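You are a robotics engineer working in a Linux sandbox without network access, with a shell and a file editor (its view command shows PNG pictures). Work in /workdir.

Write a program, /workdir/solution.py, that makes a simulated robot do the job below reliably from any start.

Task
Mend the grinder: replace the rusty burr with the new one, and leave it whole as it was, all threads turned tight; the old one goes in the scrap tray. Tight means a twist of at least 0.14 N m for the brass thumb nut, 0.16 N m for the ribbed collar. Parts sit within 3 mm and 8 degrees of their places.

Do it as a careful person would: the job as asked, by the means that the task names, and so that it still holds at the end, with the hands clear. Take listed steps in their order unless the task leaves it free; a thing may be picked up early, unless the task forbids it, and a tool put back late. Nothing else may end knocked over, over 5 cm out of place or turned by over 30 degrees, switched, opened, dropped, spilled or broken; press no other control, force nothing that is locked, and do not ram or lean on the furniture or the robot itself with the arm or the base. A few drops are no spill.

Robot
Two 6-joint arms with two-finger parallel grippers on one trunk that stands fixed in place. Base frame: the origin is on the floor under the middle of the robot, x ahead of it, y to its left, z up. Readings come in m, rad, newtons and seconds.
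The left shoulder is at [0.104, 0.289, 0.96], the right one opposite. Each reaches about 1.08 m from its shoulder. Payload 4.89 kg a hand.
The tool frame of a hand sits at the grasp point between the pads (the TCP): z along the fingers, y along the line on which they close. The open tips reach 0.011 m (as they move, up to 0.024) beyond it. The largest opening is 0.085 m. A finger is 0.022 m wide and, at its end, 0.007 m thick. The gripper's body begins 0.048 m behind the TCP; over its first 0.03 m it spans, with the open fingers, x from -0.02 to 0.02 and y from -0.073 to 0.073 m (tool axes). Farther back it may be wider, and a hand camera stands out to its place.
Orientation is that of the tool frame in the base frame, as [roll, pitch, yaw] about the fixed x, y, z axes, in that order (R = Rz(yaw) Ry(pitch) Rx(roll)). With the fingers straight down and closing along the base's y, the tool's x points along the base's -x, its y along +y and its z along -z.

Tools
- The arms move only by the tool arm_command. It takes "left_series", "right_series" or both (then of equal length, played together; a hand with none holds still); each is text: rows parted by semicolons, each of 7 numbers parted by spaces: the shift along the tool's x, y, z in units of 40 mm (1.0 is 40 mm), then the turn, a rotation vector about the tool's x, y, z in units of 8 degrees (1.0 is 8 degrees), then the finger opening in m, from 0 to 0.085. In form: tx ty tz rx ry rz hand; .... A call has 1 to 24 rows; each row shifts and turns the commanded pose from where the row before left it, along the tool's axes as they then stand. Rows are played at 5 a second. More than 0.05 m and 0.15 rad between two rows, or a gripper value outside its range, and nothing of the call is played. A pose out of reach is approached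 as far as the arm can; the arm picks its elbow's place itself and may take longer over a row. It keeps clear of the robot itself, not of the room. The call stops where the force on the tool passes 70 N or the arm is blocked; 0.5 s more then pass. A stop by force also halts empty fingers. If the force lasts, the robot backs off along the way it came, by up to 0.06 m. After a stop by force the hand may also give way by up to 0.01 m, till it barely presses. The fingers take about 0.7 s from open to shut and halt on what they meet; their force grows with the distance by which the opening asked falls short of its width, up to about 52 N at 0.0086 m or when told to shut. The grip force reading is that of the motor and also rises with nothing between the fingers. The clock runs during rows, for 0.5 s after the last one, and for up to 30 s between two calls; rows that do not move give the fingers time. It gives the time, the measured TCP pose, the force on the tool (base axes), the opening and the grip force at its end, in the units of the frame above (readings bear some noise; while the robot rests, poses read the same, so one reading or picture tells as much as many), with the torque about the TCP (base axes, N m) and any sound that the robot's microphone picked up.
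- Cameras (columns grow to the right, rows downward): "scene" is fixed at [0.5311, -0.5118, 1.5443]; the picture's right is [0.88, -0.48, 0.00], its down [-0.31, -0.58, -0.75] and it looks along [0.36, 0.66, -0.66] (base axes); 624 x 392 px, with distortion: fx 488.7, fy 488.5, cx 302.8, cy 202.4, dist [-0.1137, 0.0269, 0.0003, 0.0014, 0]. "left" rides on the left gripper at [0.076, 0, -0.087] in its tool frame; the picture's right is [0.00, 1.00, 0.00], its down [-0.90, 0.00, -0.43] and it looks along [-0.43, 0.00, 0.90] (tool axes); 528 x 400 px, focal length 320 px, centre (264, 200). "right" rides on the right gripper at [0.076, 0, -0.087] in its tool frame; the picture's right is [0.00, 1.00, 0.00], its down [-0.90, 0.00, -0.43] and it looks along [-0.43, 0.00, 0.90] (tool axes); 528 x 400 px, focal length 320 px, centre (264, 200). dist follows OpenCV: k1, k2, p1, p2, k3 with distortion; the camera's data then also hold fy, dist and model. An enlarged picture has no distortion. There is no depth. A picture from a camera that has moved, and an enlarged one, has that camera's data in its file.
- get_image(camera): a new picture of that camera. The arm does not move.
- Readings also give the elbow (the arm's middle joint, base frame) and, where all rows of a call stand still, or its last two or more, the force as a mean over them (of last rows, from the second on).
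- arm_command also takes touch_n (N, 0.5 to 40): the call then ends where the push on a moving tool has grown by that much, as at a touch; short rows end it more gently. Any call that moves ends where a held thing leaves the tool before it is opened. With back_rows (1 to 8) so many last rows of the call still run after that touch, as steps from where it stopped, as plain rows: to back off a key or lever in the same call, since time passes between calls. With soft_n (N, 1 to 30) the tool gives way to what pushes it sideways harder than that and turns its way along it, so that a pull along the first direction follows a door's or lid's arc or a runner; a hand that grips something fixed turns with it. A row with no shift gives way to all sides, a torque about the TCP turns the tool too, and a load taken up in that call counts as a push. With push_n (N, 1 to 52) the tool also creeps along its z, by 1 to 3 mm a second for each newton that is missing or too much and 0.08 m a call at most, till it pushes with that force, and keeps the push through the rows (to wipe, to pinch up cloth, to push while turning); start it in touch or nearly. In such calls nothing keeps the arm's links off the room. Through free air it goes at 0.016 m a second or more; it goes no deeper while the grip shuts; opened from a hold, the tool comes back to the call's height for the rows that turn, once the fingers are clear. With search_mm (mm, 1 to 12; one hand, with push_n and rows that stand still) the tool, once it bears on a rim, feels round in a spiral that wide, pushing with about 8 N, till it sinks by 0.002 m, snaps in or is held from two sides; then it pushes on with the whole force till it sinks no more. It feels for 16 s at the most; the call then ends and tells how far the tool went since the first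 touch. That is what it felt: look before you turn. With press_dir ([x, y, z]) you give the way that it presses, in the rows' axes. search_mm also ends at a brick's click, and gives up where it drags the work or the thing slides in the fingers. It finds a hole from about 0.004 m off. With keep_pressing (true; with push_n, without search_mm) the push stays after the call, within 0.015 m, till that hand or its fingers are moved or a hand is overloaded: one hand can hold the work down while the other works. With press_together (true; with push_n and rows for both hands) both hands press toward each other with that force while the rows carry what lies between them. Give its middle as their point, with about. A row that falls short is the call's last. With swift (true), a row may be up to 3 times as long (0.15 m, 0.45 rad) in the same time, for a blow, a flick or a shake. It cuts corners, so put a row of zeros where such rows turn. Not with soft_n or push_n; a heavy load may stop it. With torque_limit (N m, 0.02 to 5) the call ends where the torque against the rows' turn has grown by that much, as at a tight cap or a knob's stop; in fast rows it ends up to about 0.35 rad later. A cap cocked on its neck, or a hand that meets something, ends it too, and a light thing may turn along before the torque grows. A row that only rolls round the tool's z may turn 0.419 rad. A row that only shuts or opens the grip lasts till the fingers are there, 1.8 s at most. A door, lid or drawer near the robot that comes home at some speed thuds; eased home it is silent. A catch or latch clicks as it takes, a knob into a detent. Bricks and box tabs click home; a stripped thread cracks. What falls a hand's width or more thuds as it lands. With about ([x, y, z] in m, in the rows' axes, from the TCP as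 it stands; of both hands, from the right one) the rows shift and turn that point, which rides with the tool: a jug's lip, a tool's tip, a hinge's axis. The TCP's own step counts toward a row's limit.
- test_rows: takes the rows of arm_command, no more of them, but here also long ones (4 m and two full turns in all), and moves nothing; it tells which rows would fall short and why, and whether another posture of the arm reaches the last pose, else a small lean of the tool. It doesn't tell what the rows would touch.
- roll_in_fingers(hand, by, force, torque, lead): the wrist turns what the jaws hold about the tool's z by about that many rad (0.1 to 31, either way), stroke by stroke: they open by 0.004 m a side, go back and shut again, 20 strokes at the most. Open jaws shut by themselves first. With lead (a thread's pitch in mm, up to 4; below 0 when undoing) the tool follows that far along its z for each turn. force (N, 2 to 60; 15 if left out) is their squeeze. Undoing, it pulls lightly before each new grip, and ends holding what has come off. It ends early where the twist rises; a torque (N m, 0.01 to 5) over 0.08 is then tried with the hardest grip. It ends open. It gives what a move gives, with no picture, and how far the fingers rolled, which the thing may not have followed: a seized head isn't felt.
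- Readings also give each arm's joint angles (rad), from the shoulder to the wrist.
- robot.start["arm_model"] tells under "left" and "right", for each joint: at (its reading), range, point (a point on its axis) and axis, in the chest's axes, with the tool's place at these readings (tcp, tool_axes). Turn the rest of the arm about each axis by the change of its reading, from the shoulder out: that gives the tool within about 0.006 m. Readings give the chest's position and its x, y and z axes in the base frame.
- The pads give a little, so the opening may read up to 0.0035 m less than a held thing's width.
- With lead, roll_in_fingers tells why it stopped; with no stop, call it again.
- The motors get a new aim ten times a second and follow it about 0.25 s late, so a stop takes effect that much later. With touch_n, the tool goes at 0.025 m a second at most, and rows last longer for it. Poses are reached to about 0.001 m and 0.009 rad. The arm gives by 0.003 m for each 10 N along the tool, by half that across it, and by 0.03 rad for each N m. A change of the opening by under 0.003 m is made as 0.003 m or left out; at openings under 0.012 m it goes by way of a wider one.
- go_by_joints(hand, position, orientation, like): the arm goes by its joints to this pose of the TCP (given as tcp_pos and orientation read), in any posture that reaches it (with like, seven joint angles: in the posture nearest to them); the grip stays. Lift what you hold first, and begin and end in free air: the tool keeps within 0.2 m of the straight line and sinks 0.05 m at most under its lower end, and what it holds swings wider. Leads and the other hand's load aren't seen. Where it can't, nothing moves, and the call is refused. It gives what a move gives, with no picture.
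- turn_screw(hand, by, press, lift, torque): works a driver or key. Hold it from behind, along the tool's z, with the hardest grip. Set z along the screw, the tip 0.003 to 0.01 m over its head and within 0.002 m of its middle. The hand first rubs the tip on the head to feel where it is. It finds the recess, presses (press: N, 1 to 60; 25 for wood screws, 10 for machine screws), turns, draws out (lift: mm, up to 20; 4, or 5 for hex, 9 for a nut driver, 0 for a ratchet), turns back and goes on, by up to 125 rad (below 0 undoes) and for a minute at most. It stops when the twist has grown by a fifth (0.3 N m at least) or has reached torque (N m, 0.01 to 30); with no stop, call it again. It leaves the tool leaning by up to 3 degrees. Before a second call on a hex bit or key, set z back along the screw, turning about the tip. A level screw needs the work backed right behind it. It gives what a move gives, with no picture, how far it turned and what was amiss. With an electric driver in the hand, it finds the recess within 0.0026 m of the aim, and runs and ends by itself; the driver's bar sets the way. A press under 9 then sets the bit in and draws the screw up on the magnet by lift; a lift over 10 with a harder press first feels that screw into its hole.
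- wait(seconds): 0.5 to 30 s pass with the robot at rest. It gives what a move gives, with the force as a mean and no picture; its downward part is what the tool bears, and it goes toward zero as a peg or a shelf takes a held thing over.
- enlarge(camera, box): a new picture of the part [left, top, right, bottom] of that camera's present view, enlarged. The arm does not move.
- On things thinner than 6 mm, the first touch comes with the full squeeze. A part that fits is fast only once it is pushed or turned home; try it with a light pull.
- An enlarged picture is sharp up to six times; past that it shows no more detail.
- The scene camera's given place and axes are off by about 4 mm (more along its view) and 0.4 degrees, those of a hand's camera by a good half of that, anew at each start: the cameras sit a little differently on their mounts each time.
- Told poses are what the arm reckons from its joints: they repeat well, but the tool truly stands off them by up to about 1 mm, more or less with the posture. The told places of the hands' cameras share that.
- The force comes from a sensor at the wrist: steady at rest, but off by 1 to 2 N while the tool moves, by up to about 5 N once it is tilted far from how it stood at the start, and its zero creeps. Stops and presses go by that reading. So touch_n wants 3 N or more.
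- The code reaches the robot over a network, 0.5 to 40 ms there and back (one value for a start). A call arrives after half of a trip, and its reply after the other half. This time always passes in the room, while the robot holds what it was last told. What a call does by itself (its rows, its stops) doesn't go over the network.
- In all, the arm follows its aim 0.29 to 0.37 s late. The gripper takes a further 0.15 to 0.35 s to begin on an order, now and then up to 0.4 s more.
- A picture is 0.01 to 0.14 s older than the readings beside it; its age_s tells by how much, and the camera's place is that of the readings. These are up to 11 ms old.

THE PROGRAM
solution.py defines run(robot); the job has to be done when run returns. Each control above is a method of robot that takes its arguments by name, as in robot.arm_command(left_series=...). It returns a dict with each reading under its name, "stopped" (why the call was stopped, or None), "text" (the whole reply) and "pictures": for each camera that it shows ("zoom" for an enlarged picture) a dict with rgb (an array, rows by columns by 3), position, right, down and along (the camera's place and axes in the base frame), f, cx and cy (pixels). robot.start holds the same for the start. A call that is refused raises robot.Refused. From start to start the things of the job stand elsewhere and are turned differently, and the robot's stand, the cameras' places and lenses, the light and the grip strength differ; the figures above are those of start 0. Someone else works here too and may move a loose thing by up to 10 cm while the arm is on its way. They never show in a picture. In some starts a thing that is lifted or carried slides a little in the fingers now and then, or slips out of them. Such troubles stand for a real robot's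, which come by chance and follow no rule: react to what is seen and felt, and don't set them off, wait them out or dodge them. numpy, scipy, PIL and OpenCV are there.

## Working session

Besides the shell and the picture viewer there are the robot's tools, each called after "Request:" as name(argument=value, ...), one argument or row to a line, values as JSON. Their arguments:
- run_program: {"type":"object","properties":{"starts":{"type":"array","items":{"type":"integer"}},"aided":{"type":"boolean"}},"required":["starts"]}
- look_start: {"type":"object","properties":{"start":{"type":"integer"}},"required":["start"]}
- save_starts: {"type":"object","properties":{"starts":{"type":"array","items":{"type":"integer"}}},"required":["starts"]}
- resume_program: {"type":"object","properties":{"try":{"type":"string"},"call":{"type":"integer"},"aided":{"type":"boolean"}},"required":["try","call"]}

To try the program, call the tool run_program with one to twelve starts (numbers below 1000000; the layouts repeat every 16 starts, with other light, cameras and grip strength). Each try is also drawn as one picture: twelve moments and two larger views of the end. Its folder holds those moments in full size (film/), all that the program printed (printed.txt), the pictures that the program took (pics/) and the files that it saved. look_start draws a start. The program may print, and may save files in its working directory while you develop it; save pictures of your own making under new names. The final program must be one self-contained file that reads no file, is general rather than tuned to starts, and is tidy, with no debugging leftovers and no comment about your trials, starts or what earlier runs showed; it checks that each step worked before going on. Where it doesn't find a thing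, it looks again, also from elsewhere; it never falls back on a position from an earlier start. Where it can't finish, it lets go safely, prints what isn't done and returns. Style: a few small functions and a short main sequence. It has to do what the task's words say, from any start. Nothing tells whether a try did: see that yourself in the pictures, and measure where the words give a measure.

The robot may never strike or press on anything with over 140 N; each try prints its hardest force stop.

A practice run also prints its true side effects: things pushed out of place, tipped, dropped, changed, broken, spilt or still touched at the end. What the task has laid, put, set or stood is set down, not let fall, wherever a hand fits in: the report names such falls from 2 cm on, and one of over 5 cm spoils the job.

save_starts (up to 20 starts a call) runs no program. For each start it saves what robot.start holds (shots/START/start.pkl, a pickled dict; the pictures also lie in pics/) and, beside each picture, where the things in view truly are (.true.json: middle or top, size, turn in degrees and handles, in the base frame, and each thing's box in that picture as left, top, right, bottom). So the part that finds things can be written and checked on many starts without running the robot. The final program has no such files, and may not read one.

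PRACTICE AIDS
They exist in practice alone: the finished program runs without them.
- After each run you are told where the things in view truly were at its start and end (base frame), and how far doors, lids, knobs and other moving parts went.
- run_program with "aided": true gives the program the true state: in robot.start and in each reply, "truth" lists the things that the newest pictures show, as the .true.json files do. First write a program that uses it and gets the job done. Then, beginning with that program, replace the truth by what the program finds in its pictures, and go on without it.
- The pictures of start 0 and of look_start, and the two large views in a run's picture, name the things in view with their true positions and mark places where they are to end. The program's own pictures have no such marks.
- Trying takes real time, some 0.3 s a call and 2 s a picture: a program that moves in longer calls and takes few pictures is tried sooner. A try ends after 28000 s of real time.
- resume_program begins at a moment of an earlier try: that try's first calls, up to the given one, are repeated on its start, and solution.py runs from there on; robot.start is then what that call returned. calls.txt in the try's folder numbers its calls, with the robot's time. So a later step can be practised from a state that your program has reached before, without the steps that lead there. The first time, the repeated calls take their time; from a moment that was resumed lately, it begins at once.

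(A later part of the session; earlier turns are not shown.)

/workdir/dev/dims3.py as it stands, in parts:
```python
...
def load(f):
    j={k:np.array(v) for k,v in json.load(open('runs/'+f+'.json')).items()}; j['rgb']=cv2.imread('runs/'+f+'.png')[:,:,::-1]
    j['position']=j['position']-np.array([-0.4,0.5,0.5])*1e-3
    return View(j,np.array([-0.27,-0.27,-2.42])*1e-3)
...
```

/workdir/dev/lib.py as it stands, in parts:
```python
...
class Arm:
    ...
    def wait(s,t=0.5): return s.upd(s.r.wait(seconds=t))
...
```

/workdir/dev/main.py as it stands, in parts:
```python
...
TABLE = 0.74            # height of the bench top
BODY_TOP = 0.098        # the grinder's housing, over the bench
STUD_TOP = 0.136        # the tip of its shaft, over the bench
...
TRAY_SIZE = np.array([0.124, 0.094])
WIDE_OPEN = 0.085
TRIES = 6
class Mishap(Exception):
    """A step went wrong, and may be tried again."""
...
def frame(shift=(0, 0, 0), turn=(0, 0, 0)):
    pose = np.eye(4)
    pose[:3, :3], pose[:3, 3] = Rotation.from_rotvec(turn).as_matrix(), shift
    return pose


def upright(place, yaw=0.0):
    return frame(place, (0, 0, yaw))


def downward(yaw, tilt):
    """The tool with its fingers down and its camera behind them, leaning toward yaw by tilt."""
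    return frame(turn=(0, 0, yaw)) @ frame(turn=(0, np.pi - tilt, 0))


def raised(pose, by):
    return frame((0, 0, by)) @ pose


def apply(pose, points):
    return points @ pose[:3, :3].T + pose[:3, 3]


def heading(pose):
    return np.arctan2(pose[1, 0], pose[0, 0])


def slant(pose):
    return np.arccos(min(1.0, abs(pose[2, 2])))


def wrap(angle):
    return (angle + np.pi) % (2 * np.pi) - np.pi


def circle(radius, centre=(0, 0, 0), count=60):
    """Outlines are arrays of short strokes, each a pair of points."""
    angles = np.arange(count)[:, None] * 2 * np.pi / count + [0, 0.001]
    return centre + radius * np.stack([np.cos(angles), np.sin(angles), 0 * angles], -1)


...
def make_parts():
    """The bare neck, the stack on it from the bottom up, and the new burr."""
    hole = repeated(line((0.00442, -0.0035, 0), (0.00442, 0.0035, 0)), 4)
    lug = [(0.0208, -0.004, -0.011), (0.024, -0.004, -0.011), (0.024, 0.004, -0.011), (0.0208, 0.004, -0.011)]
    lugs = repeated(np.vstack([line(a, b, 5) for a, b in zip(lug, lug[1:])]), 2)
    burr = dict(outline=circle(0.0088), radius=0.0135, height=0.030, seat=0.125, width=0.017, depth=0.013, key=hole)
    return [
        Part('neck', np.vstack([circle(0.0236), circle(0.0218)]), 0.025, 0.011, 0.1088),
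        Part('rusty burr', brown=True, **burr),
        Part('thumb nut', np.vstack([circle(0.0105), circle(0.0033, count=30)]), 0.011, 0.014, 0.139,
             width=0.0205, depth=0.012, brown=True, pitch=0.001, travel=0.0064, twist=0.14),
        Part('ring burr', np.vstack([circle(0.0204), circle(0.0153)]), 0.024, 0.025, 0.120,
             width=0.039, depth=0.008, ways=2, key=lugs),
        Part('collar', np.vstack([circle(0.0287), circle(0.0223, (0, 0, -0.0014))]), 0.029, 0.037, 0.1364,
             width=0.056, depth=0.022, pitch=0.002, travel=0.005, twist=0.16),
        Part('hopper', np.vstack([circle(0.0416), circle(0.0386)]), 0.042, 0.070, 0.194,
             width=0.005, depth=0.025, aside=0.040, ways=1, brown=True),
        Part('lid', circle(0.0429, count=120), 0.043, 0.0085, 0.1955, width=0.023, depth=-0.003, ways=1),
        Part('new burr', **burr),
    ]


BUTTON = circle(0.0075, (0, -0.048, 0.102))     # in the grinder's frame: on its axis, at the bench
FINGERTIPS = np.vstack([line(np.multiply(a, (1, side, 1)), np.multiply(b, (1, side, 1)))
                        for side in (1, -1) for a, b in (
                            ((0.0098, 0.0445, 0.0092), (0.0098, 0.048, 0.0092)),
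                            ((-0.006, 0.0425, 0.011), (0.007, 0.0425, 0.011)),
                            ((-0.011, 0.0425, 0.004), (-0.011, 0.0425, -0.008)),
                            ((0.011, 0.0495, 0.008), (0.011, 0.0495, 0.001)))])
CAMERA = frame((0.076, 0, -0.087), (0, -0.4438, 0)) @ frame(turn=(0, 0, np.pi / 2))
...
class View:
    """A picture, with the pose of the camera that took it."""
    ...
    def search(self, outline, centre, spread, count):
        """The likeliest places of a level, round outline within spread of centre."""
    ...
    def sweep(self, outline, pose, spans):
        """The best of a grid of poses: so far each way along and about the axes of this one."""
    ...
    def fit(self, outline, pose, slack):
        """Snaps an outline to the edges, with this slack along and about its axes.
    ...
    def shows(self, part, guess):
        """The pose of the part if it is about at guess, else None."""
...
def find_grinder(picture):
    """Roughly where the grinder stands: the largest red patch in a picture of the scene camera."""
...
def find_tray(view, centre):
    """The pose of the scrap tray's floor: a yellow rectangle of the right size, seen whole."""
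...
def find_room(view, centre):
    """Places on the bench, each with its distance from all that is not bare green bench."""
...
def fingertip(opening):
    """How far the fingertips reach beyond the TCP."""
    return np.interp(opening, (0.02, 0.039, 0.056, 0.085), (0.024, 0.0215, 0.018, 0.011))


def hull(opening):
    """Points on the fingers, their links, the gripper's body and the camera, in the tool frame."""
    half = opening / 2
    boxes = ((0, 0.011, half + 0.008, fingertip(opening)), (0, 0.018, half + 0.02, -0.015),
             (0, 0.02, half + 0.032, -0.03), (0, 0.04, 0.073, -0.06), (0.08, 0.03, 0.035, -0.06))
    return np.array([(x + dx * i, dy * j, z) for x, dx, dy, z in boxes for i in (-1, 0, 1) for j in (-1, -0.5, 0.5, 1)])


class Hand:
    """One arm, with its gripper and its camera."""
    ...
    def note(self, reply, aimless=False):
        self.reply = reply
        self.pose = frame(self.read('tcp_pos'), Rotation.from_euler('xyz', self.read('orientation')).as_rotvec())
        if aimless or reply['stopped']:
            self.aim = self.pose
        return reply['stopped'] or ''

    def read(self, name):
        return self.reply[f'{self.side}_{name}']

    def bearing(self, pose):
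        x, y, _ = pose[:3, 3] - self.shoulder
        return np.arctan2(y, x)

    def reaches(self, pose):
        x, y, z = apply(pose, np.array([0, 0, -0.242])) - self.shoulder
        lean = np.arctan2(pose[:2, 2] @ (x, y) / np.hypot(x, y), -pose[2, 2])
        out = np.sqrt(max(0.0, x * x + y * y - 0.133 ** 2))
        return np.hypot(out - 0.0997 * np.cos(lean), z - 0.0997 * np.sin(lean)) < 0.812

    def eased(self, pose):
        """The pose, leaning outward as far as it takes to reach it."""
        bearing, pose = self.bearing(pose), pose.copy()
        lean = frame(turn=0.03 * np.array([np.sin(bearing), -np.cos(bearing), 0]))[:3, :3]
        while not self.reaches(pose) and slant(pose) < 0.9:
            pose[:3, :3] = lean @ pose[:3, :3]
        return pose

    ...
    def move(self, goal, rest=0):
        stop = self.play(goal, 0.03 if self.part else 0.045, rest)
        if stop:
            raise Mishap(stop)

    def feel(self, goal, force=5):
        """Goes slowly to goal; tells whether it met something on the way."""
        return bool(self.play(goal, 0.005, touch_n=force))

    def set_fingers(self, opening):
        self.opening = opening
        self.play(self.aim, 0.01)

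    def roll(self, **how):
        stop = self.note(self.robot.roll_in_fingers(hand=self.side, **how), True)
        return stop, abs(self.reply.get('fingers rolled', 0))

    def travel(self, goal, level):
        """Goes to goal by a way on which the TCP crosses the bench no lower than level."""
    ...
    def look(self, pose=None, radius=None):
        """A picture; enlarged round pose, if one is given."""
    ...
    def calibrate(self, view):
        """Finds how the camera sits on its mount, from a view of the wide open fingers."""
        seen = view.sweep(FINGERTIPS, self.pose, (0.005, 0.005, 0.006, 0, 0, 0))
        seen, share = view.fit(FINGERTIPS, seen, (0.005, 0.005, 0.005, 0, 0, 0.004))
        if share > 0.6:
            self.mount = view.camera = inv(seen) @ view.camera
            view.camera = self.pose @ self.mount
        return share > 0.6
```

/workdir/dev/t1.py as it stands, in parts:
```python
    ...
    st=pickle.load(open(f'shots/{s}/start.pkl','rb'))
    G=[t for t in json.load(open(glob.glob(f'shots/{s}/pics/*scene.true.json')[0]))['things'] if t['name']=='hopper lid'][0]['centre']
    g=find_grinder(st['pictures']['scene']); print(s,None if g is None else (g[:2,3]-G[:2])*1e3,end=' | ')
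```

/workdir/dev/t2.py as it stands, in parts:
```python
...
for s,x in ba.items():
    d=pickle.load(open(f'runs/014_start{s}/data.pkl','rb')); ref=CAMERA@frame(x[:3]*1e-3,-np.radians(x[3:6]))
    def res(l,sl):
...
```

View /workdir/dev/o.png

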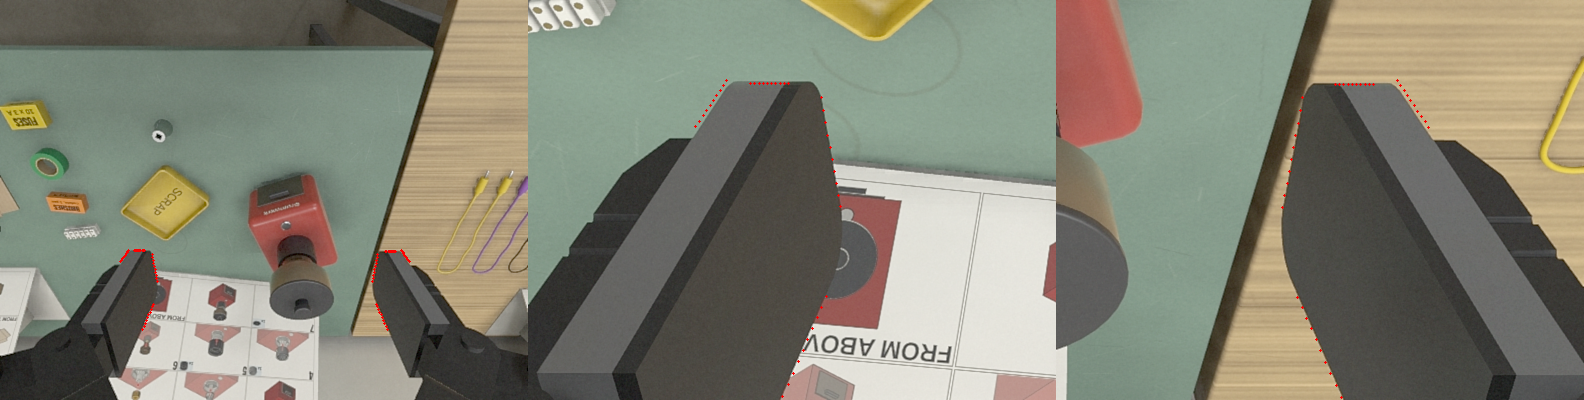

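```bash
cd /workdir; python3 - <<'E'
s=open('dev/main.py').read()
s=s.replace("((-0.006, 0.0425, 0.011), (0.007, 0.0425, 0.011))","((-0.006, 0.0427, 0.011), (0.007, 0.0427, 0.011))").replace("((-0.011, 0.0425, 0.004), (-0.011, 0.0425, -0.008))","((-0.011, 0.0427, 0.004), (-0.011, 0.0427, -0.008))").replace("((0.011, 0.0495, 0.008), (0.011, 0.0495, 0.001))","((0.011, 0.0491, 0.007), (0.011, 0.0491, 0.001))").replace("((0.0098, 0.0445, 0.0092), (0.0098, 0.048, 0.0092))","((0.0097, 0.0445, 0.0092), (0.0097, 0.048, 0.0092))")
s=s.replace("""            self.mount = view.camera = inv(seen) @ view.camera
""","""            self.mount = inv(seen) @ view.camera
""")
s+='''

# ---------------------------------------------------------------- the job

def hold_on(part, yaw, tilt):
    """The tool's pose in the frame of a part that it holds."""
    tool = downward(yaw, tilt)
    tips = tool[:3, 1] * part.aside - (0, 0, part.depth - 0.011 * np.sin(tilt))
    return frame(tips - fingertip(part.width) * tool[:3, 2]) @ tool


def vantage(pose, distance, yaw, tilt=0.18, ray=0.25):
    """The tool's pose from which its camera sees pose at this distance, past whatever it holds."""
    return frame(pose[:3, 3]) @ downward(yaw, tilt) @ frame(-CAMERA[:3, 3] - distance * np.array([-ray, 0, 1]))


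class Job:
    """What is known of the bench, and the steps of the work."""

    def __init__(self, robot):
        *self.stack, self.new_burr = make_parts()
        self.robot, self.neck, self.parts = robot, self.stack[0], self.stack[1:] + [self.new_burr]
        self.hand = self.grinder = self.tray = self.room = None

    # ---- where things are

    def seat_of(self, part):
        return raised(self.grinder, part.seat)

    def top(self):
        """The height of the grinder as far as it is built."""
        return TABLE + max(STUD_TOP, *(part.seat for part in self.stack))

    def clearance(self, points, but):
        """The least distance from these points to the grinder, the tray and the parts, but for one."""
        blocks = [(self.grinder @ frame((0, -0.0055, 0)), (0.05, 0.068), 0.008, TABLE + BODY_TOP),
                  (self.grinder, (0, 0), 0.004, TABLE + STUD_TOP)]
        blocks += [(part.pose, (0, 0), part.radius, part.pose[2, 3])
                   for part in self.parts if part.pose is not None and part is not but and part is not self.hand.part]
        if self.tray is not None:
            blocks.append((self.tray, TRAY_SIZE / 2, 0, TABLE + 0.022))
        return min(np.maximum(norm(np.maximum(abs(apply(inv(pose), points)[:, :2]) - half, 0), axis=1) - radius,
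                              points[:, 2] - top).min() for pose, half, radius, top in blocks)

    def go(self, goal):
        """Takes the hand to goal, over the top of the grinder unless it is already near."""
        hand = self.hand
        below = 0.035 + (hand.part.height if hand.part else 0)
        near = norm((goal - hand.aim)[:2, 3]) < 0.06
        hand.travel(goal, min(goal[2, 3], hand.aim[2, 3]) if near else self.top() + 0.015 + below)

    def overlook(self, number):
        """A view of the bench round the grinder, from one of several places."""
        ahead, aside, yaw = ((-0.1, -0.05, 0), (-0.05, -0.2, 0.3), (0, 0.1, -0.6), (0.03, -0.05, 0))[number % 4]
        self.go(vantage(upright(self.grinder[:3, 3] + (ahead, aside, 0)), 0.5, yaw, 0.2, 0.33))
        return self.hand.look()

    def survey(self):
        view = self.overlook(0)
        self.room, tray = find_room(view, self.grinder), find_tray(view, self.grinder[:3, 3])
        self.tray = self.tray if tray is None else tray
        self.see_heading(view)

    def see_heading(self, view):
        """Takes the grinder's heading from where its button lies."""
        seen, share = view.fit(BUTTON, view.sweep(BUTTON, self.grinder, (0, 0, 0, 0, 0, np.pi)),
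                               (0.0005, 0.002, 0.0005, 0, 0, 0.1))
        x, y, _ = apply(seen, BUTTON).mean((0, 1)) - self.grinder[:3, 3]
        if share > 0.5:
            self.grinder = upright(self.grinder[:3, 3], np.arctan2(x, -y))
        return share > 0.5

    def seek(self, part):
        """Searches the whole bench for a part, from one place after another."""
        heights = [part.seat] if part is self.neck else [part.height, part.seat, BODY_TOP + part.height]
        for number in range(4):
            view = self.overlook(number)
            for height in heights[::-1] if part in self.stack else heights:
                centre = np.array([*self.grinder[:2, 3], TABLE + height])
                for place in view.search(part.outline, centre, 0.45 if height == part.height else 0.16, 4):
                    guess = upright(place, heading(self.grinder if part.pose is None else part.pose))
                    part.pose, last = self.hand.look(guess, 2 * part.radius).shows(part, guess), part.pose
                    if part.pose is not None:
                        return
                    part.pose = last
        raise Mishap(f'the {part.name} is nowhere to be seen')

    def go_and_see(self, part, turn):
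        """Looks from near by at the place where the part is expected; gives its pose if it is there."""
        hand = self.hand
        distance, ray = (0.17 + hand.part.height / 2, 0.25 - 2 * hand.part.radius) if hand.part else (0.18, 0.25)
        poses = [hand.eased(vantage(part.pose, distance, hand.bearing(part.pose) + turn + more, ray=ray))
                 for more in (0, 0.5, -0.5, 1, -1)]

        def freedom(pose):
            sightline = np.linspace(apply(pose, CAMERA[:3, 3]), part.pose[:3, 3], 12)[:-2]
            return min(0.015, self.clearance(np.vstack([apply(pose, hull(hand.opening)), sightline]), part))

        self.go(max(poses, key=freedom))
        view = hand.look(part.pose, 1.2 * part.radius + 0.008)
        guesses = [part.pose] + [upright(place, heading(part.pose))
                                 for place in view.search(part.outline, part.pose[:3, 3], 0.01, 2)]
        return next((pose for pose in (view.shows(part, guess) for guess in guesses) if pose is not None), None)

    def locate(self, part):
        """Finds a part exactly, and so the grinder if the part sits on it."""
        for turn in (0, 0.3, -0.5, 0):
            pose = None if part.pose is None else self.go_and_see(part, turn)
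            if pose is not None:
                break
            if turn or part.pose is None or self.misses_far(part):
                self.seek(part)
        else:
            raise Mishap(f'the {part.name} cannot be made out')
        part.pose = pose if slant(pose) > 0.07 else upright(pose[:3, 3], heading(pose))
        if self.is_seated(part):
            self.grinder = upright((*pose[:2, 3], TABLE), heading(self.grinder))
            self.stack = [other for other in self.stack if other is not part] + [part]
            for other in self.stack[:-1]:
                other.pose = self.seat_of(other)
        elif part in self.stack and not self.is_over_seat(part):
            self.stack.remove(part)

    def misses_far(self, part):
        return False

    def is_seated(self, part):
        return abs(part.pose[2, 3] - TABLE - part.seat) < 0.002 and slant(part.pose) < 0.07

    def is_over_seat(self, part):
        x, y, z = (part.pose - self.seat_of(part))[:3, 3]
        return np.hypot(x, y) < 0.004 and -0.002 < z < 0.012 and slant(part.pose) < 0.07

    def locate_tray(self):
        hand = self.hand
        for number in range(-1, 4):
            if number < 0 and self.tray is not None:
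                self.go(vantage(self.tray, 0.34, hand.bearing(self.tray)))
            tray = find_tray(hand.look() if number < 0 else self.overlook(number), self.grinder[:3, 3])
            if tray is not None:
                self.tray = tray
                return
        raise Mishap('the scrap tray is nowhere to be seen')

    # ---- planning

    def strain(self, part, pose, hold):
        """How awkward it is to hold the part at pose in this way; infinite where it cannot be done."""
        hand, tool = self.hand, pose @ hold
        turned = abs(wrap(heading(tool) + np.pi - hand.bearing(tool)))
        rise = self.top() + 0.008 + part.height - pose[2, 3] if pose[2, 3] > TABLE + 0.1 and part.seat < 0.15 else 0.025
        if turned > 1.75 or not hand.reaches(raised(tool, rise)):
            return np.inf
        gap = self.clearance(apply(tool, hull(part.width + 0.022)), part)
        return np.inf if gap < 0.001 else 0.1 * turned + slant(hold) + 30 * max(0.0, 0.012 - gap)

    def plan(self, part, goals):
        """The easiest hold that serves to take the part and to put it at one of the goals, and that goal."""
        options = []
        for tilt in [0] if part.pitch else np.arange(0, 0.6, 0.09):
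            for yaw in np.arange(24) * np.pi / 12:
                hold = hold_on(part, yaw, tilt)
                strain = self.strain(part, part.pose, hold)
                if strain < np.inf:
                    options += [(strain + self.strain(part, goal, hold), hold, goal) for goal in goals]
        strain, hold, goal = min(options, key=lambda option: option[0], default=(np.inf, None, None))
        if strain == np.inf:
            raise Mishap(f'no hold on the {part.name} is within reach')
        return hold, goal

    def free_spot(self, part, hold):
        """A place on the bench for a part held in this way: roomy, clear of the hand and near the grinder."""
        places, room = self.room
        for other in self.parts:
            if other is not part and other.pose is not None:
                room = np.minimum(room, norm((places - other.pose[:3, 3])[:, :2], axis=1) - other.radius - 0.01)
        cost = 0.25 * norm(places - self.grinder[:3, 3], axis=1) - np.minimum(room - part.radius, 0.05)
        for index in np.argsort(cost):
            if room[index] > part.radius + 0.012:
                spot = upright(places[index] + (0, 0, part.height), heading(part.pose))
                roomy = self.clearance(apply(spot @ hold, hull(part.width + 0.022)), part) > 0.015
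                if roomy and self.strain(part, spot, hold) < np.inf:
                    return spot
        raise Mishap(f'there is no room for the {part.name}')

    def seats(self, part):
        return [self.seat_of(part) @ upright((0, 0, 0), 2 * np.pi * k / part.ways) for k in range(part.ways)]

    # ---- handling

    def reach_for(self, part, hold):
        hand = self.hand
        hand.opening = part.width + 0.022
        self.go(raised(part.pose @ hold, 0.035))
        if hand.feel(part.pose @ hold):
            raise Mishap(f'the fingers met something on their way to the {part.name}')

    def take(self, part, hold):
        """Grips the part, unscrews it if need be and lifts it clear."""
        hand, fitted = self.hand, part.pose[2, 3] > TABLE + 0.1
        self.reach_for(part, hold)
        if part.pitch and self.is_over_seat(part):
            self.unscrew(part)
        else:
            hold = inv(part.pose) @ hand.pose
        hand.set_fingers(0)
        if abs(hand.read('opening') - part.width) > 0.003:
            raise Mishap(f'the fingers did not close on the {part.name}')
        hand.part, hand.hold, part.tight = part, hold, False
        self.stack = [other for other in self.stack if other is not part]
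        foot = (hand.pose @ inv(hold))[2, 3] - part.height
        if fitted and hand.feel(hand.eased(raised(hand.aim, self.top() + 0.008 - foot)), 12):
            raise Mishap(f'the {part.name} is caught')
        self.check_hold()

    def check_hold(self):
        """Sees how the part lies in the fingers, where it may have slid or swung."""
        hand, part = self.hand, self.hand.part
        hand.move(hand.aim, rest=1)
        pads = frame((0, 0, fingertip(part.width) - 0.006))
        outline = apply(inv(hand.hold @ pads), part.outline)
        view = hand.look(hand.pose @ inv(hand.hold), 1.2 * part.radius + 0.008)
        slack = (0.002, 0.0002, 0.003, 0.003, 0.03, 0)
        fits = [view.fit(outline, start, slack) for start in
                (hand.pose @ pads, view.sweep(outline, hand.pose @ pads, (0.002, 0, 0.007, 0, 0.2, 0)))]
        pose, share = fits[1] if fits[1][1] > fits[0][1] + 0.1 else fits[0]
        moved = inv(hand.pose @ pads) @ pose
        if share > 0.3 and norm(apply(moved, outline) - outline, axis=2).max() > 0.001:
            hand.hold = hand.hold @ pads @ inv(moved) @ inv(pads)

    def lower(self, goal, beyond):
        """Lowers the held part toward goal till it bears; gives how far above goal that was."""
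        hand = self.hand
        foot = np.array([0, 0, -hand.part.height])
        error = apply(hand.pose @ inv(hand.hold), foot) - apply(hand.aim @ inv(hand.hold), foot)
        hand.feel(frame((-error[0], -error[1], -beyond)) @ goal @ hand.hold, 4)
        return (hand.pose @ inv(hand.hold) - goal)[2, 3]

    def let_go(self):
        hand, part = self.hand, self.hand.part
        if part:
            hand.part, part.pose = None, hand.pose @ inv(hand.hold)
        hand.set_fingers(min(WIDE_OPEN, (part.width if part else hand.read('opening')) + 0.022))
        hand.move(hand.eased(raised(hand.aim, 0.035)))

    def set_down(self, spot):
        hand = self.hand
        self.go(raised(spot, 0.025) @ hand.hold)
        self.check_hold()
        hand.move(raised(spot, 0.015) @ hand.hold, rest=1)
        if self.lower(spot, 0.012) > 0.005:
            raise Mishap(f'something is in the way of the {hand.part.name}')
        self.let_go()

    def insert(self, seat):
        """Lowers the held part onto its seat or the start of its thread, feeling round for the way in."""
        hand, part = self.hand, self.hand.part
        rise = self.top() + 0.008 + part.height - seat[2, 3]
        self.go(raised(seat, rise) @ hand.hold)
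        self.check_hold()
        if part.pitch and (slant(hand.hold) > 0.04 or norm(hand.hold[:2, 3]) > 0.0015):
            raise Mishap(f'the {part.name} has shifted in the fingers')
        hand.move(raised(seat, rise) @ hand.hold, rest=1)
        for k in range(14):
            off = 0.0004 * np.sqrt(k) * np.array([np.cos(2.4 * k), np.sin(2.4 * k), 0])
            goal = seat @ upright(off, 0.03 * (0, 0, 1, -1)[k % 4] * (part.key is not None))
            if k:
                hand.move(raised(goal, min(rise, gap + 0.003)) @ hand.hold, rest=1)
            gap = self.lower(raised(goal, part.travel), 0.005) + part.travel
            if gap < part.travel + 0.002:
                return
        raise Mishap(f'the {part.name} does not go in')

    def unscrew(self, part):
        for _ in range(8):
            stop, _ = self.hand.roll(by=-31, force=60, lead=-1000 * part.pitch)
            if 'come off' in stop:
                return
            if stop or self.hand.pose[2, 3] - part.pose[2, 3] > 0.015 + fingertip(part.width) - part.depth:
                break
        raise Mishap(f'the {part.name} does not come off its thread')

    def screw_on(self, part):
        """Turns the part home, and then feels whether it bears the twist that it should."""
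        hand, turned = self.hand, 0
        hand.part = None
        part.pose = self.seat_of(part)
        while turned < 2 * np.pi * part.travel / part.pitch + 8:
            stop, rolled = hand.roll(by=31, force=30, lead=1000 * part.pitch, torque=part.twist + 0.08)
            turned += rolled + 1
            if stop:
                break
        hand.opening = part.width + 0.011
        part.tight = self.twist_borne(part) > part.twist + 0.02
        self.let_go()

    def twist_borne(self, part):
        """Turns on with the hardest grip till the twist is well over what is asked; gives that twist."""
        hand = self.hand
        if hand.read('joint angles')[-1] < -1.5:
            hand.move(hand.aim @ frame(turn=(0, 0, -1.5)))

        def twist():
            readings = []
            for _ in range(5):
                hand.note(self.robot.wait(seconds=0.5))
                readings.append(hand.read('wrist_torque')[2])
            return np.mean(readings)

        free = twist()
        hand.set_fingers(0)
        for _ in range(12):
            hand.move(hand.aim @ frame(turn=(0, 0, 0.03)))
            borne = twist() - free
            if borne > part.twist + 0.06:
                break
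        return borne

    def recover(self):
        """After a mishap: puts down what the hand still holds and draws back."""
        hand, part = self.hand, self.hand.part
        try:
            if part and not hand.feel(hand.eased(raised(hand.aim, 0.05)), 12):
                self.survey()
                self.set_down(self.free_spot(part, hand.hold))
                return
        except Mishap as mishap:
            print(mishap)
        self.let_go()

    # ---- the steps

    def repeat(self, part, is_done, act):
        """Acts on a part till a look at it shows that the step is done."""
        for _ in range(TRIES):
            try:
                self.locate(part)
                if is_done():
                    return
                act()
            except Mishap as mishap:
                print(mishap)
                self.recover()
        self.locate(part)
        if not is_done():
            raise Mishap(f'giving up on the {part.name}')

    def begin(self):
        """Finds the grinder, chooses the hand, and finds the rest with that hand's camera."""
        pictures = (self.robot.get_image(camera='scene') if k else self.robot.start for k in range(3))
        found = (find_grinder(reply['pictures']['scene']) for reply in pictures)
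        self.grinder = next((pose for pose in found if pose is not None), None)
        if self.grinder is None:
            raise Mishap('the grinder is nowhere to be seen')
        hands = [Hand(self.robot, side) for side in ('left', 'right')]
        self.hand, idle = sorted(hands, key=lambda hand: norm(self.grinder[:3, 3] - hand.shoulder))
        self.take_over(self.hand, idle)
        places = [self.grinder, self.new_burr.pose]
        if self.stretch(idle) < self.stretch(self.hand):
            self.take_over(idle, self.hand)

    def stretch(self, hand):
        """How near this hand comes to the end of its reach in the job."""
        spans = [norm((pose[:3, 3] - hand.shoulder)[:2]) for pose in (self.grinder, self.new_burr.pose, self.tray)]
        return max(spans[0] - 0.89, spans[1] - 1.0, spans[2] - 1.04, 0)

    def take_over(self, hand, idle):
        """Moves one hand out of the way and readies the other."""
        idle.travel(frame(idle.shoulder * (1, 1.2, 1) + (0.34, 0, 0.19)) @ downward(0, 0), 1.1)
        self.hand, hand.opening = hand, WIDE_OPEN
        if not any(hand.calibrate(self.overlook(number)) for number in range(4)):
            raise Mishap('the camera does not show the fingers')
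        self.seek(self.stack[-1])
        self.grinder = upright((*self.stack[-1].pose[:2, 3], TABLE), heading(self.grinder))
        self.survey()
        self.seek(self.new_burr)
        if self.tray is None:
            self.locate_tray()

    def put_aside(self, part):
        def act():
            hold, _ = self.plan(part, [part.pose])
            spot = self.free_spot(part, hold)
            self.take(part, hold)
            self.set_down(spot)

        self.survey()
        self.repeat(part, lambda: part.pose[2, 3] < TABLE + part.height + 0.008 and slant(part.pose) == 0, act)

    def scrap(self, part):
        def spots():
            return [raised(self.tray, part.height) @ upright((0, 0, 0), k * np.pi / 4) for k in range(8)]

        def act():
            hold, _ = self.plan(part, spots())
            self.take(part, hold)
            self.locate_tray()
            self.set_down(min(spots(), key=lambda spot: self.strain(part, spot, hold)))

        def is_done():
            return all(abs((inv(self.tray) @ part.pose)[:2, 3]) < TRAY_SIZE / 2 - 0.01)

        self.survey()
        self.repeat(part, is_done, act)

    def mount(self, part):
        def act():
            if part.pitch and self.is_over_seat(part) and not part.tight:
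                self.reach_for(part, self.plan(part, [part.pose])[0])
            else:
                hold, _ = self.plan(part, self.seats(part))
                self.take(part, hold)
                self.locate(self.stack[-1])
                if part.key is not None and not self.see_heading(self.hand.look()):
                    self.survey()
                self.insert(min(self.seats(part), key=lambda seat: self.strain(part, seat, hold)))
            self.screw_on(part) if part.pitch else self.let_go()

        self.repeat(part, lambda: self.is_seated(part) and (part.tight or not part.pitch), act)

    def stand_clear(self):
        if self.hand:
            self.go(frame(self.hand.shoulder * (1, 0.8, 1) + (0.4, 0, 0.15)) @ downward(0, 0))


def run(robot):
    job = Job(robot)
    old_burr, *others = job.stack[1:]
    steps = [('find the things', job.begin, ())]
    steps += [(f'take off the {part.name}', job.put_aside, (part,)) for part in others[::-1]]
    steps += [('scrap the rusty burr', job.scrap, (old_burr,))]
    steps += [(f'fit the {part.name}', job.mount, (part,)) for part in [job.new_burr, *others]]
    try:
        while steps:
            _, step, arguments = steps[0]
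            step(*arguments)
            steps.pop(0)
        print('The grinder is mended.')
    except (Mishap, robot.Refused) as mishap:
        print(f'Stopped: {mishap}. Not done: ' + ', '.join(name for name, _, _ in steps))
    job.stand_clear()
'''
open('dev/main.py','w').write(s)
E
python3 dev/t1.py | head -12; grep -n "^- \|^" runs/014_start0/calls.txt | tail -3
```

```text
0 [-1.11  0.56  1.64] [-1.31  0.43  2.27] 0.94 [ 0.01 -0.07 -0.2 ][ 0.01 -0.07 -0.2 ] burr dz 0.01 0.71
1 [ 3.33  0.   -1.64] [ 3.   -0.25 -1.15] 0.92 [ 0.03 -0.07  0.12][0.06 0.43 0.11] burr dz 1.36 0.56
2 [-0.56 -1.11 -1.64] [-0.66 -1.07 -0.79] 0.95  0.54
3 [ 0.56 -1.11  1.64] [ 0.96 -1.35  0.83] 0.95  0.53
4 [ 2.22 -3.89 -2.18] [ 1.88 -3.74 -1.64] 0.98 [ 0.16 -0.07  0.77][0.51 0.07 0.65] burr dz 0.86 0.51
6 [-1.67 -1.67  3.27] [-1.8  -1.33  4.06] 0.95 [ 0.12  0.03 -0.06][ 0.37  0.04 -0.14] burr dz 0.17 0.35
7 [ 4.44  1.11 -2.18] [ 4.12  1.14 -1.77] 0.98 [-0.18  0.02 -0.23][ 0.07 -0.13 -0.32] burr dz -0.29 0.33
9 [-1.11 -1.67 -0.55] [-1.   -2.   -0.16] 0.98  0.42
10 [ 2.22 -0.56  3.27] [ 2.21 -0.73  4.02] 0.94  0.36
12 [ 2.78  1.67 -0.55] [2.52 1.54 0.14] 0.99 [-0.15  0.11 -0.01][ 0.11 -0.27 -0.1 ] burr dz -0.15 0.36
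13 [ 1.67 -0.56  1.09] [ 1.83 -0.75  0.66] 0.99 [ 0.02  0.02 -0.41][ 0.26  0.33 -0.49] burr dz -0.15 0.58
14 [ 0.56  0.56 -2.18] [ 0.33  0.57 -1.6 ] 0.99  0.53
28:28 37.1 s arm_command
29:29 38.1 s wait
30:30 38.1 s enlarge
```

```bash
cd /workdir; cat > dev/t3.py <<'E'
import sys; sys.path.insert(0,'dev')
from main import *
import pickle, time, json, glob
np.set_printoptions(precision=1,suppress=True,linewidth=170)
def T(l):
    P=np.eye(4); P[:3,:3]=l['R']; P[:3,3]=l['p']; return P
parts=make_parts(); ims=[]
for s in (0,1,2,3,4,6,7,9,10,12,13,14):
    d=pickle.load(open(f'runs/014_start{s}/data.pkl','rb')); l=d['log'][0]; P=T(l)
    tr={t['name']:t for t in d['start']['truth']}
    v=View(l['pic'],P@CAMERA)
    seen=v.sweep(FINGERTIPS,P,(0.005,0.005,0.006,0,0,0)); seen,q=v.fit(FINGERTIPS,seen,(.005,.005,.005,0,0,.004)); mount=inv(seen)@v.camera; v.camera=P@mount
    G=np.array(tr['hopper lid']['centre']); B=np.array(tr['new burr']['centre'])
    t=time.time()
    lid=v.search(parts[6].outline,np.array([*G[:2]+0.03,TABLE+parts[6].seat]),0.16,4)
    bs=v.search(parts[7].outline,np.array([*G[:2],TABLE+0.03]),0.45,8)
    rank=[i for i,b in enumerate(bs) if norm((b-B)[:2])<0.008]
    g=upright((*lid[0][:2],TABLE),-np.pi/2)
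    seen,share=v.fit(BUTTON,v.sweep(BUTTON,g,(0,0,0,0,0,np.pi)),(0.0005,0.002,0.0005,0,0,0.1))
    x,y,_=apply(seen,BUTTON).mean((0,1))-g[:3,3]
    tray=find_tray(v,g[:3,3])
    out=''
    for k,i in ((3,6),(4,7)):
        ll=d['log'][k]; vv=View(ll['pic'],T(ll)@mount); part=parts[i]; c=np.array([*(G if i==6 else B)[:2],TABLE+(part.seat if i==6 else part.height)])
        pl=vv.search(part.outline,c,0.01,1)[0]; po,sh=vv.fit(part.outline,upright(pl),(.005,.005,.005,.05,.05,0)); r=vv.shows(part,upright(pl))
        out+=f' | {part.name} {(po[:3,3]-c)*1e3} sl {np.degrees(slant(po)):.1f} q {sh:.2f} ok {r is not None}'
        if i==7 and r is not None: out+=f" yaw {(np.degrees(heading(r))-tr['new burr']['yaw']+45)%90-45:.1f} {(r[:3,3]-c)*1e3} sl {np.degrees(slant(r)):.1f}"
    print(s,'lid',(lid[0]-G)[:2]*1e3,'burr rank',rank,'yaw %.1f r %.1f q %.2f'%(np.degrees(np.arctan2(x,-y))-tr['hopper lid']['yaw'],np.hypot(x,y)*1e3,share),'tray',None if tray is None else ((tray[:2,3]-tr['scrap']['top'][:2])*1e3,round((np.degrees(heading(tray))-tr['scrap']['yaw']+90)%180-90)),out,round(time.time()-t,1))
    pts,room=find_room(v,g[:3,3]); n=int(np.sqrt(len(room)))
    _,im=v.plan(g[:3,3],0.4,0.002); im=np.nan_to_num(im)[:,:,::-1].astype(np.uint8).copy()
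    r=cv2.resize(room.reshape(n,n),(405,405),interpolation=cv2.INTER_NEAREST)[2:-2,2:-2]
    im[r==0,2]=np.minimum(255,im[r==0,2].astype(int)+70); im[r>0.055,0]=200
    cv2.putText(im,str(s),(3,14),0,0.5,(0,255,255)); ims.append(im)
cv2.imwrite('dev/o.png',np.vstack([np.hstack(ims[i:i+4]) for i in range(0,12,4)]))
E
sed -i 's/find_room(view, self.grinder), find_tray/find_room(view, self.grinder[:3, 3]), find_tray/' dev/main.py; python3 dev/t3.py
```

```text
0 lid [-2.8  0.4] burr rank [0] yaw 0.9 r 48.6 q 0.25 tray (array([-4.3,  2.9]), 1)  | lid [0.8 0.1 0.3] sl 0.5 q 0.84 ok True | new burr [-0.   0.4 -0. ] sl 0.0 q 1.00 ok True yaw 0.1 [-0.1  0.4  0.1] sl 0.1 0.8
1 lid [2.8 2.8] burr rank [1] yaw 0.1 r 49.9 q 0.48 tray (array([-5.9,  4.3]), 0)  | lid [2.  0.1 0.8] sl 0.3 q 0.90 ok True | new burr [ 0.1 -0.3  1.1] sl 0.3 q 1.00 ok True yaw 0.2 [-0.  -0.2  1.2] sl 0.2 0.8
2 lid [2.  0.4] burr rank [3] yaw 2.3 r 49.7 q 0.48 tray None  | lid [1.6 1.2 0.8] sl 0.4 q 0.93 ok True | new burr [-0.1  0.5  0.6] sl 0.1 q 1.00 ok True yaw 0.3 [-0.2  0.5  0.7] sl 0.1 0.7
3 lid [1.2 2. ] burr rank [] yaw 2.8 r 48.1 q 0.35 tray None  | lid [ 1.9 -0.2 -0.5] sl 0.7 q 0.91 ok True | new burr [ 0.2 -0.2  0. ] sl 0.1 q 1.00 ok True yaw -0.4 [ 0.1 -0.1  0.1] sl 0.1 1.1
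4 lid [-2.   1.2] burr rank [0] yaw 1.9 r 47.6 q 0.47 tray (array([-6.5,  4.5]), 0)  | lid [-0.7  0.2  0.1] sl 1.2 q 1.00 ok True | new burr [-0.1  0.1 -0.1] sl 0.2 q 1.00 ok True yaw 0.3 [-0.   0.1 -0.1] sl 0.2 1.0
6 lid [-1.2  1.2] burr rank [0] yaw 6.8 r 48.8 q 0.58 tray (array([-9.2,  2.2]), 0)  | lid [-0.7  0.1  0. ] sl 1.3 q 1.00 ok True | new burr [-0.5 -0.4 -0. ] sl 0.1 q 1.00 ok True yaw 0.2 [-0.4 -0.4 -0. ] sl 0.1 0.7
7 lid [-3.6 -2. ] burr rank [0] yaw 1.2 r 50.1 q 0.90 tray (array([-4.6,  1. ]), 1)  | lid [-0.2 -0.2  0.3] sl 1.3 q 1.00 ok True | new burr [ 0.3 -0.2 -0.2] sl 0.1 q 1.00 ok True yaw -0.4 [ 0.3 -0.2 -0.2] sl 0.1 0.6
9 lid [-2. -2.] burr rank [1] yaw -1.1 r 49.2 q 0.27 tray (array([-6.9, -0.1]), 0)  | lid [ 1.7 -0.8  0.8] sl 0.8 q 0.91 ok True | new burr [-0.1 -0.9  0.9] sl 0.2 q 1.00 ok True yaw -0.6 [-0.2 -0.8  1. ] sl 0.2 0.8
10 lid [-5.2 -0.4] burr rank [3] yaw -1.7 r 48.9 q 0.83 tray (array([-11.2,   7.6]), 0)  | lid [ 1.  -0.2  0.2] sl 0.8 q 0.95 ok True | new burr [-0.4  0.9  0. ] sl 0.2 q 1.00 ok True yaw 0.4 [-0.4  0.9  0.1] sl 0.3 0.8
12 lid [-4.4 -2.8] burr rank [1] yaw 0.8 r 48.4 q 0.20 tray (array([-8.6, -1. ]), -1)  | lid [ 1.2 -1.6 -0.3] sl 0.9 q 0.90 ok True | new burr [-0.2 -1.1 -0.4] sl 0.2 q 1.00 ok True yaw -0.4 [-0.3 -1.1 -0.4] sl 0.3 0.8
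13 lid [-2.8  0.4] burr rank [0] yaw 0.4 r 47.8 q 0.12 tray (array([-2.8,  0.4]), 0)  | lid [ 1.5 -1.2  0.5] sl 0.7 q 0.83 ok True | new burr [-0.3  0.2 -0. ] sl 0.1 q 1.00 ok True yaw 0.0 [-0.4  0.2  0. ] sl 0.2 0.6
14 lid [4.4 0.4] burr rank [0] yaw -1.9 r 47.8 q 0.28 tray (array([-1.6,  1.4]), 0)  | lid [ 2.5 -0.5  0.5] sl 0.4 q 0.92 ok True | new burr [ 0.9 -0.2  0.6] sl 0.3 q 1.00 ok True yaw -0.1 [ 0.9 -0.2  0.6] sl 0.3 0.5
```

View /workdir/dev/o.png

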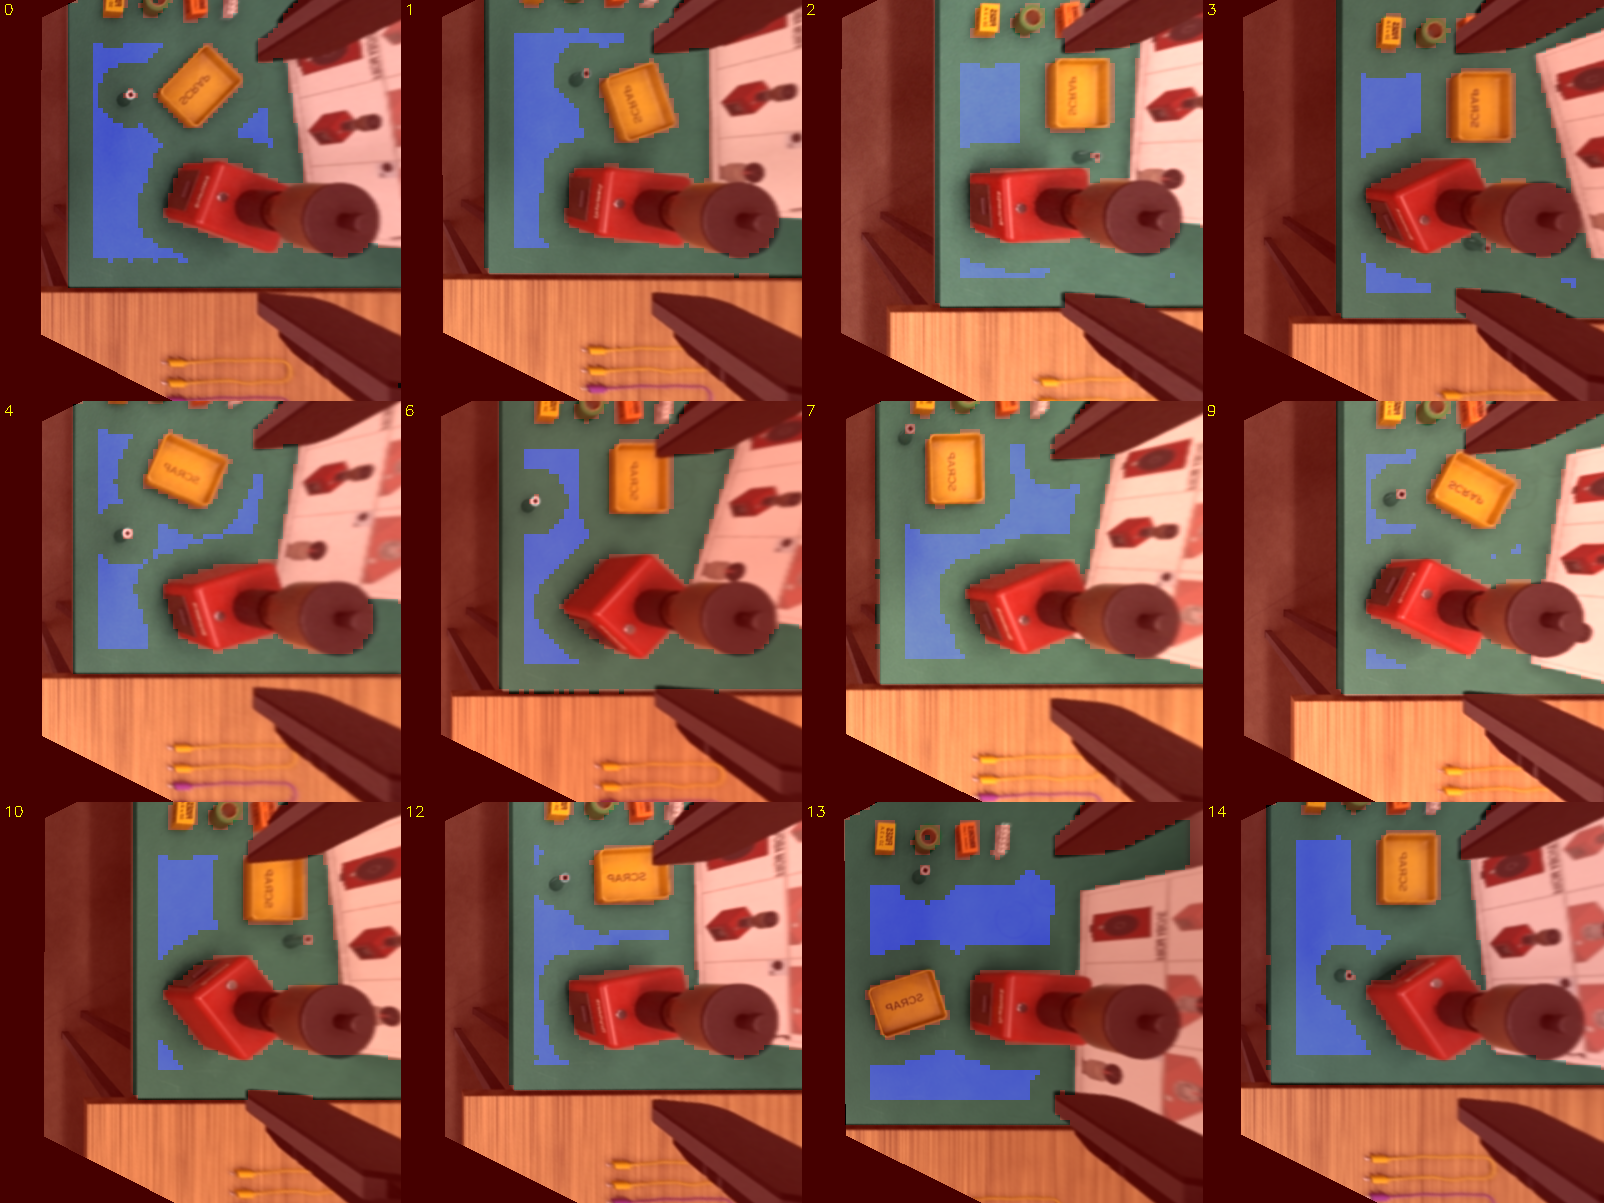

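```bash
cd /workdir; cat > dev/t4.py <<'E'
import sys; sys.path.insert(0,'dev')
from main import *
import pickle, time, json, glob
np.set_printoptions(precision=1,suppress=True,linewidth=170)
def T(l):
    P=np.eye(4); P[:3,:3]=l['R']; P[:3,3]=l['p']; return P
ims=[]
for s in (0,1,2,3,4,6,7,9,10,12,13,14):
    d=pickle.load(open(f'runs/014_start{s}/data.pkl','rb')); l=d['log'][0]; P=T(l)
    tr={t['name']:t for t in d['start']['truth']}
    v=View(l['pic'],P@CAMERA)
    seen=v.sweep(FINGERTIPS,P,(0.005,0.005,0.006,0,0,0)); seen,q=v.fit(FINGERTIPS,seen,(.005,.005,.005,0,0,.004)); mount=inv(seen)@v.camera; v.camera=P@mount
    _,c=v.plan(np.array(tr['scrap']['top']),0.035,0.002); c=c.reshape(-1,3)
    G=upright((*tr['hopper lid']['centre'][:2],TABLE),np.radians(tr['hopper lid']['yaw']))
    _,w=v.plan(G[:3,3]+(-0.1,0.27,0),0.02,0.002); _,g=v.plan(G[:3,3]+(-0.1,0.11,0),0.01,0.002)
    print(s,'tray',np.nanmedian(c,0),'wood',np.nanmedian(w.reshape(-1,3),0),'green',np.nanmedian(g.reshape(-1,3),0))
    _,im=v.plan(apply(G,np.array([0,-0.048,0.102])),0.02,0.0002); ims.append(np.nan_to_num(im)[:,:,::-1].astype(np.uint8).copy())
def load(f):
    j={k:np.array(v) for k,v in json.load(open('runs/'+f+'.json')).items()}; j['rgb']=cv2.imread('runs/'+f+'.png')[:,:,::-1]
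    C=np.eye(4); C[:3,:3]=np.c_[j['right'],j['down'],j['along']]; C[:3,3]=j['position']-np.array([-0.4,0.5,0.5])*1e-3
    return View(j,C@frame(np.array([-0.27,-0.27,-2.42])*1e-3))
G=upright((0.896,0.1964,TABLE),np.radians(-70))
for f in ('011_start0/pics/189_left','011_start0/pics/192_left','013_start0/pics/299_left','008_start0/pics/090_zoom','008_start0/pics/101_zoom','011_start0/pics/226_left'):
    v=load(f); _,im=v.plan(apply(G,np.array([0,-0.048,0.102])),0.02,0.0002); ims.append(np.nan_to_num(im)[:,:,::-1].astype(np.uint8).copy())
    seen,share=v.fit(BUTTON,v.sweep(BUTTON,G,(0.002,0.002,0,0,0,0)),(0.002,0.002,0.0005,0,0,0)); print(f,apply(inv(G)@seen,BUTTON).mean((0,1))*1e3,share)
for im in ims: cv2.circle(im,(100,100),37,(0,255,255),1)
cv2.imwrite('dev/o.png',cv2.resize(np.vstack([np.hstack(ims[i:i+6]) for i in range(0,18,6)]),None,fx=1.4,fy=1.4))
E
python3 dev/t4.py
```

```text
0 tray [160.2 131.1  44.5] wood [149.4 122.5  81.5] green [ 83.3 104.1  88.6]
1 tray [167.3 137.5  41.6] wood [164.  135.5  87.1] green [ 89.8 112.   92.2]
2 tray [204.4 168.5  55.1] wood [193.3 161.7 107.9] green [112.  139.8 115.9]
3 tray [170.8 135.4  42.2] wood [164.6 131.7  84.8] green [ 94.8 113.7  92.1]
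4 tray [191.2 153.4  48.2] wood [178.3 144.9  93.2] green [100.1 121.3  99.1]
6 tray [181.9 137.3  40.7] wood [160.7 120.4  75.6] green [ 98.4 111.7  88.2]
7 tray [204.  166.7  62.3] wood [198.8 162.  101.5] green [114.3 139.  109.5]
9 tray [220.4 171.2  49.7] wood [214.6 169.2 109.9] green [121.4 142.2 115. ]
10 tray [175.3 139.4  41.7] wood [157.1 125.6  78.2] green [ 91.5 109.8  86. ]
12 tray [190.3 153.1  46.1] wood [149.  119.8  78.5] green [ 93.7 113.5  93.1]
13 tray [134.2 106.4  33.1] wood [136.3 109.2  67.9] green [77.8 96.  76.1]
14 tray [161.7 134.1  43.1] wood [154.  128.8  85.8] green [ 86.7 109.5  93.2]
011_start0/pics/189_left [ -1.5 -48.5 102. ] 0.48333333333333334
011_start0/pics/192_left [ -2.4 -49.  102. ] 0.08333333333333333
013_start0/pics/299_left [ -2.5 -46.7 101.9] 0.5333333333333333
008_start0/pics/090_zoom [ -1.9 -47.5 102. ] 0.31666666666666665
008_start0/pics/101_zoom [ -2.2 -46.6 102. ] 0.35
011_start0/pics/226_left [ -1.5 -49.  102. ] 0.4166666666666667
```

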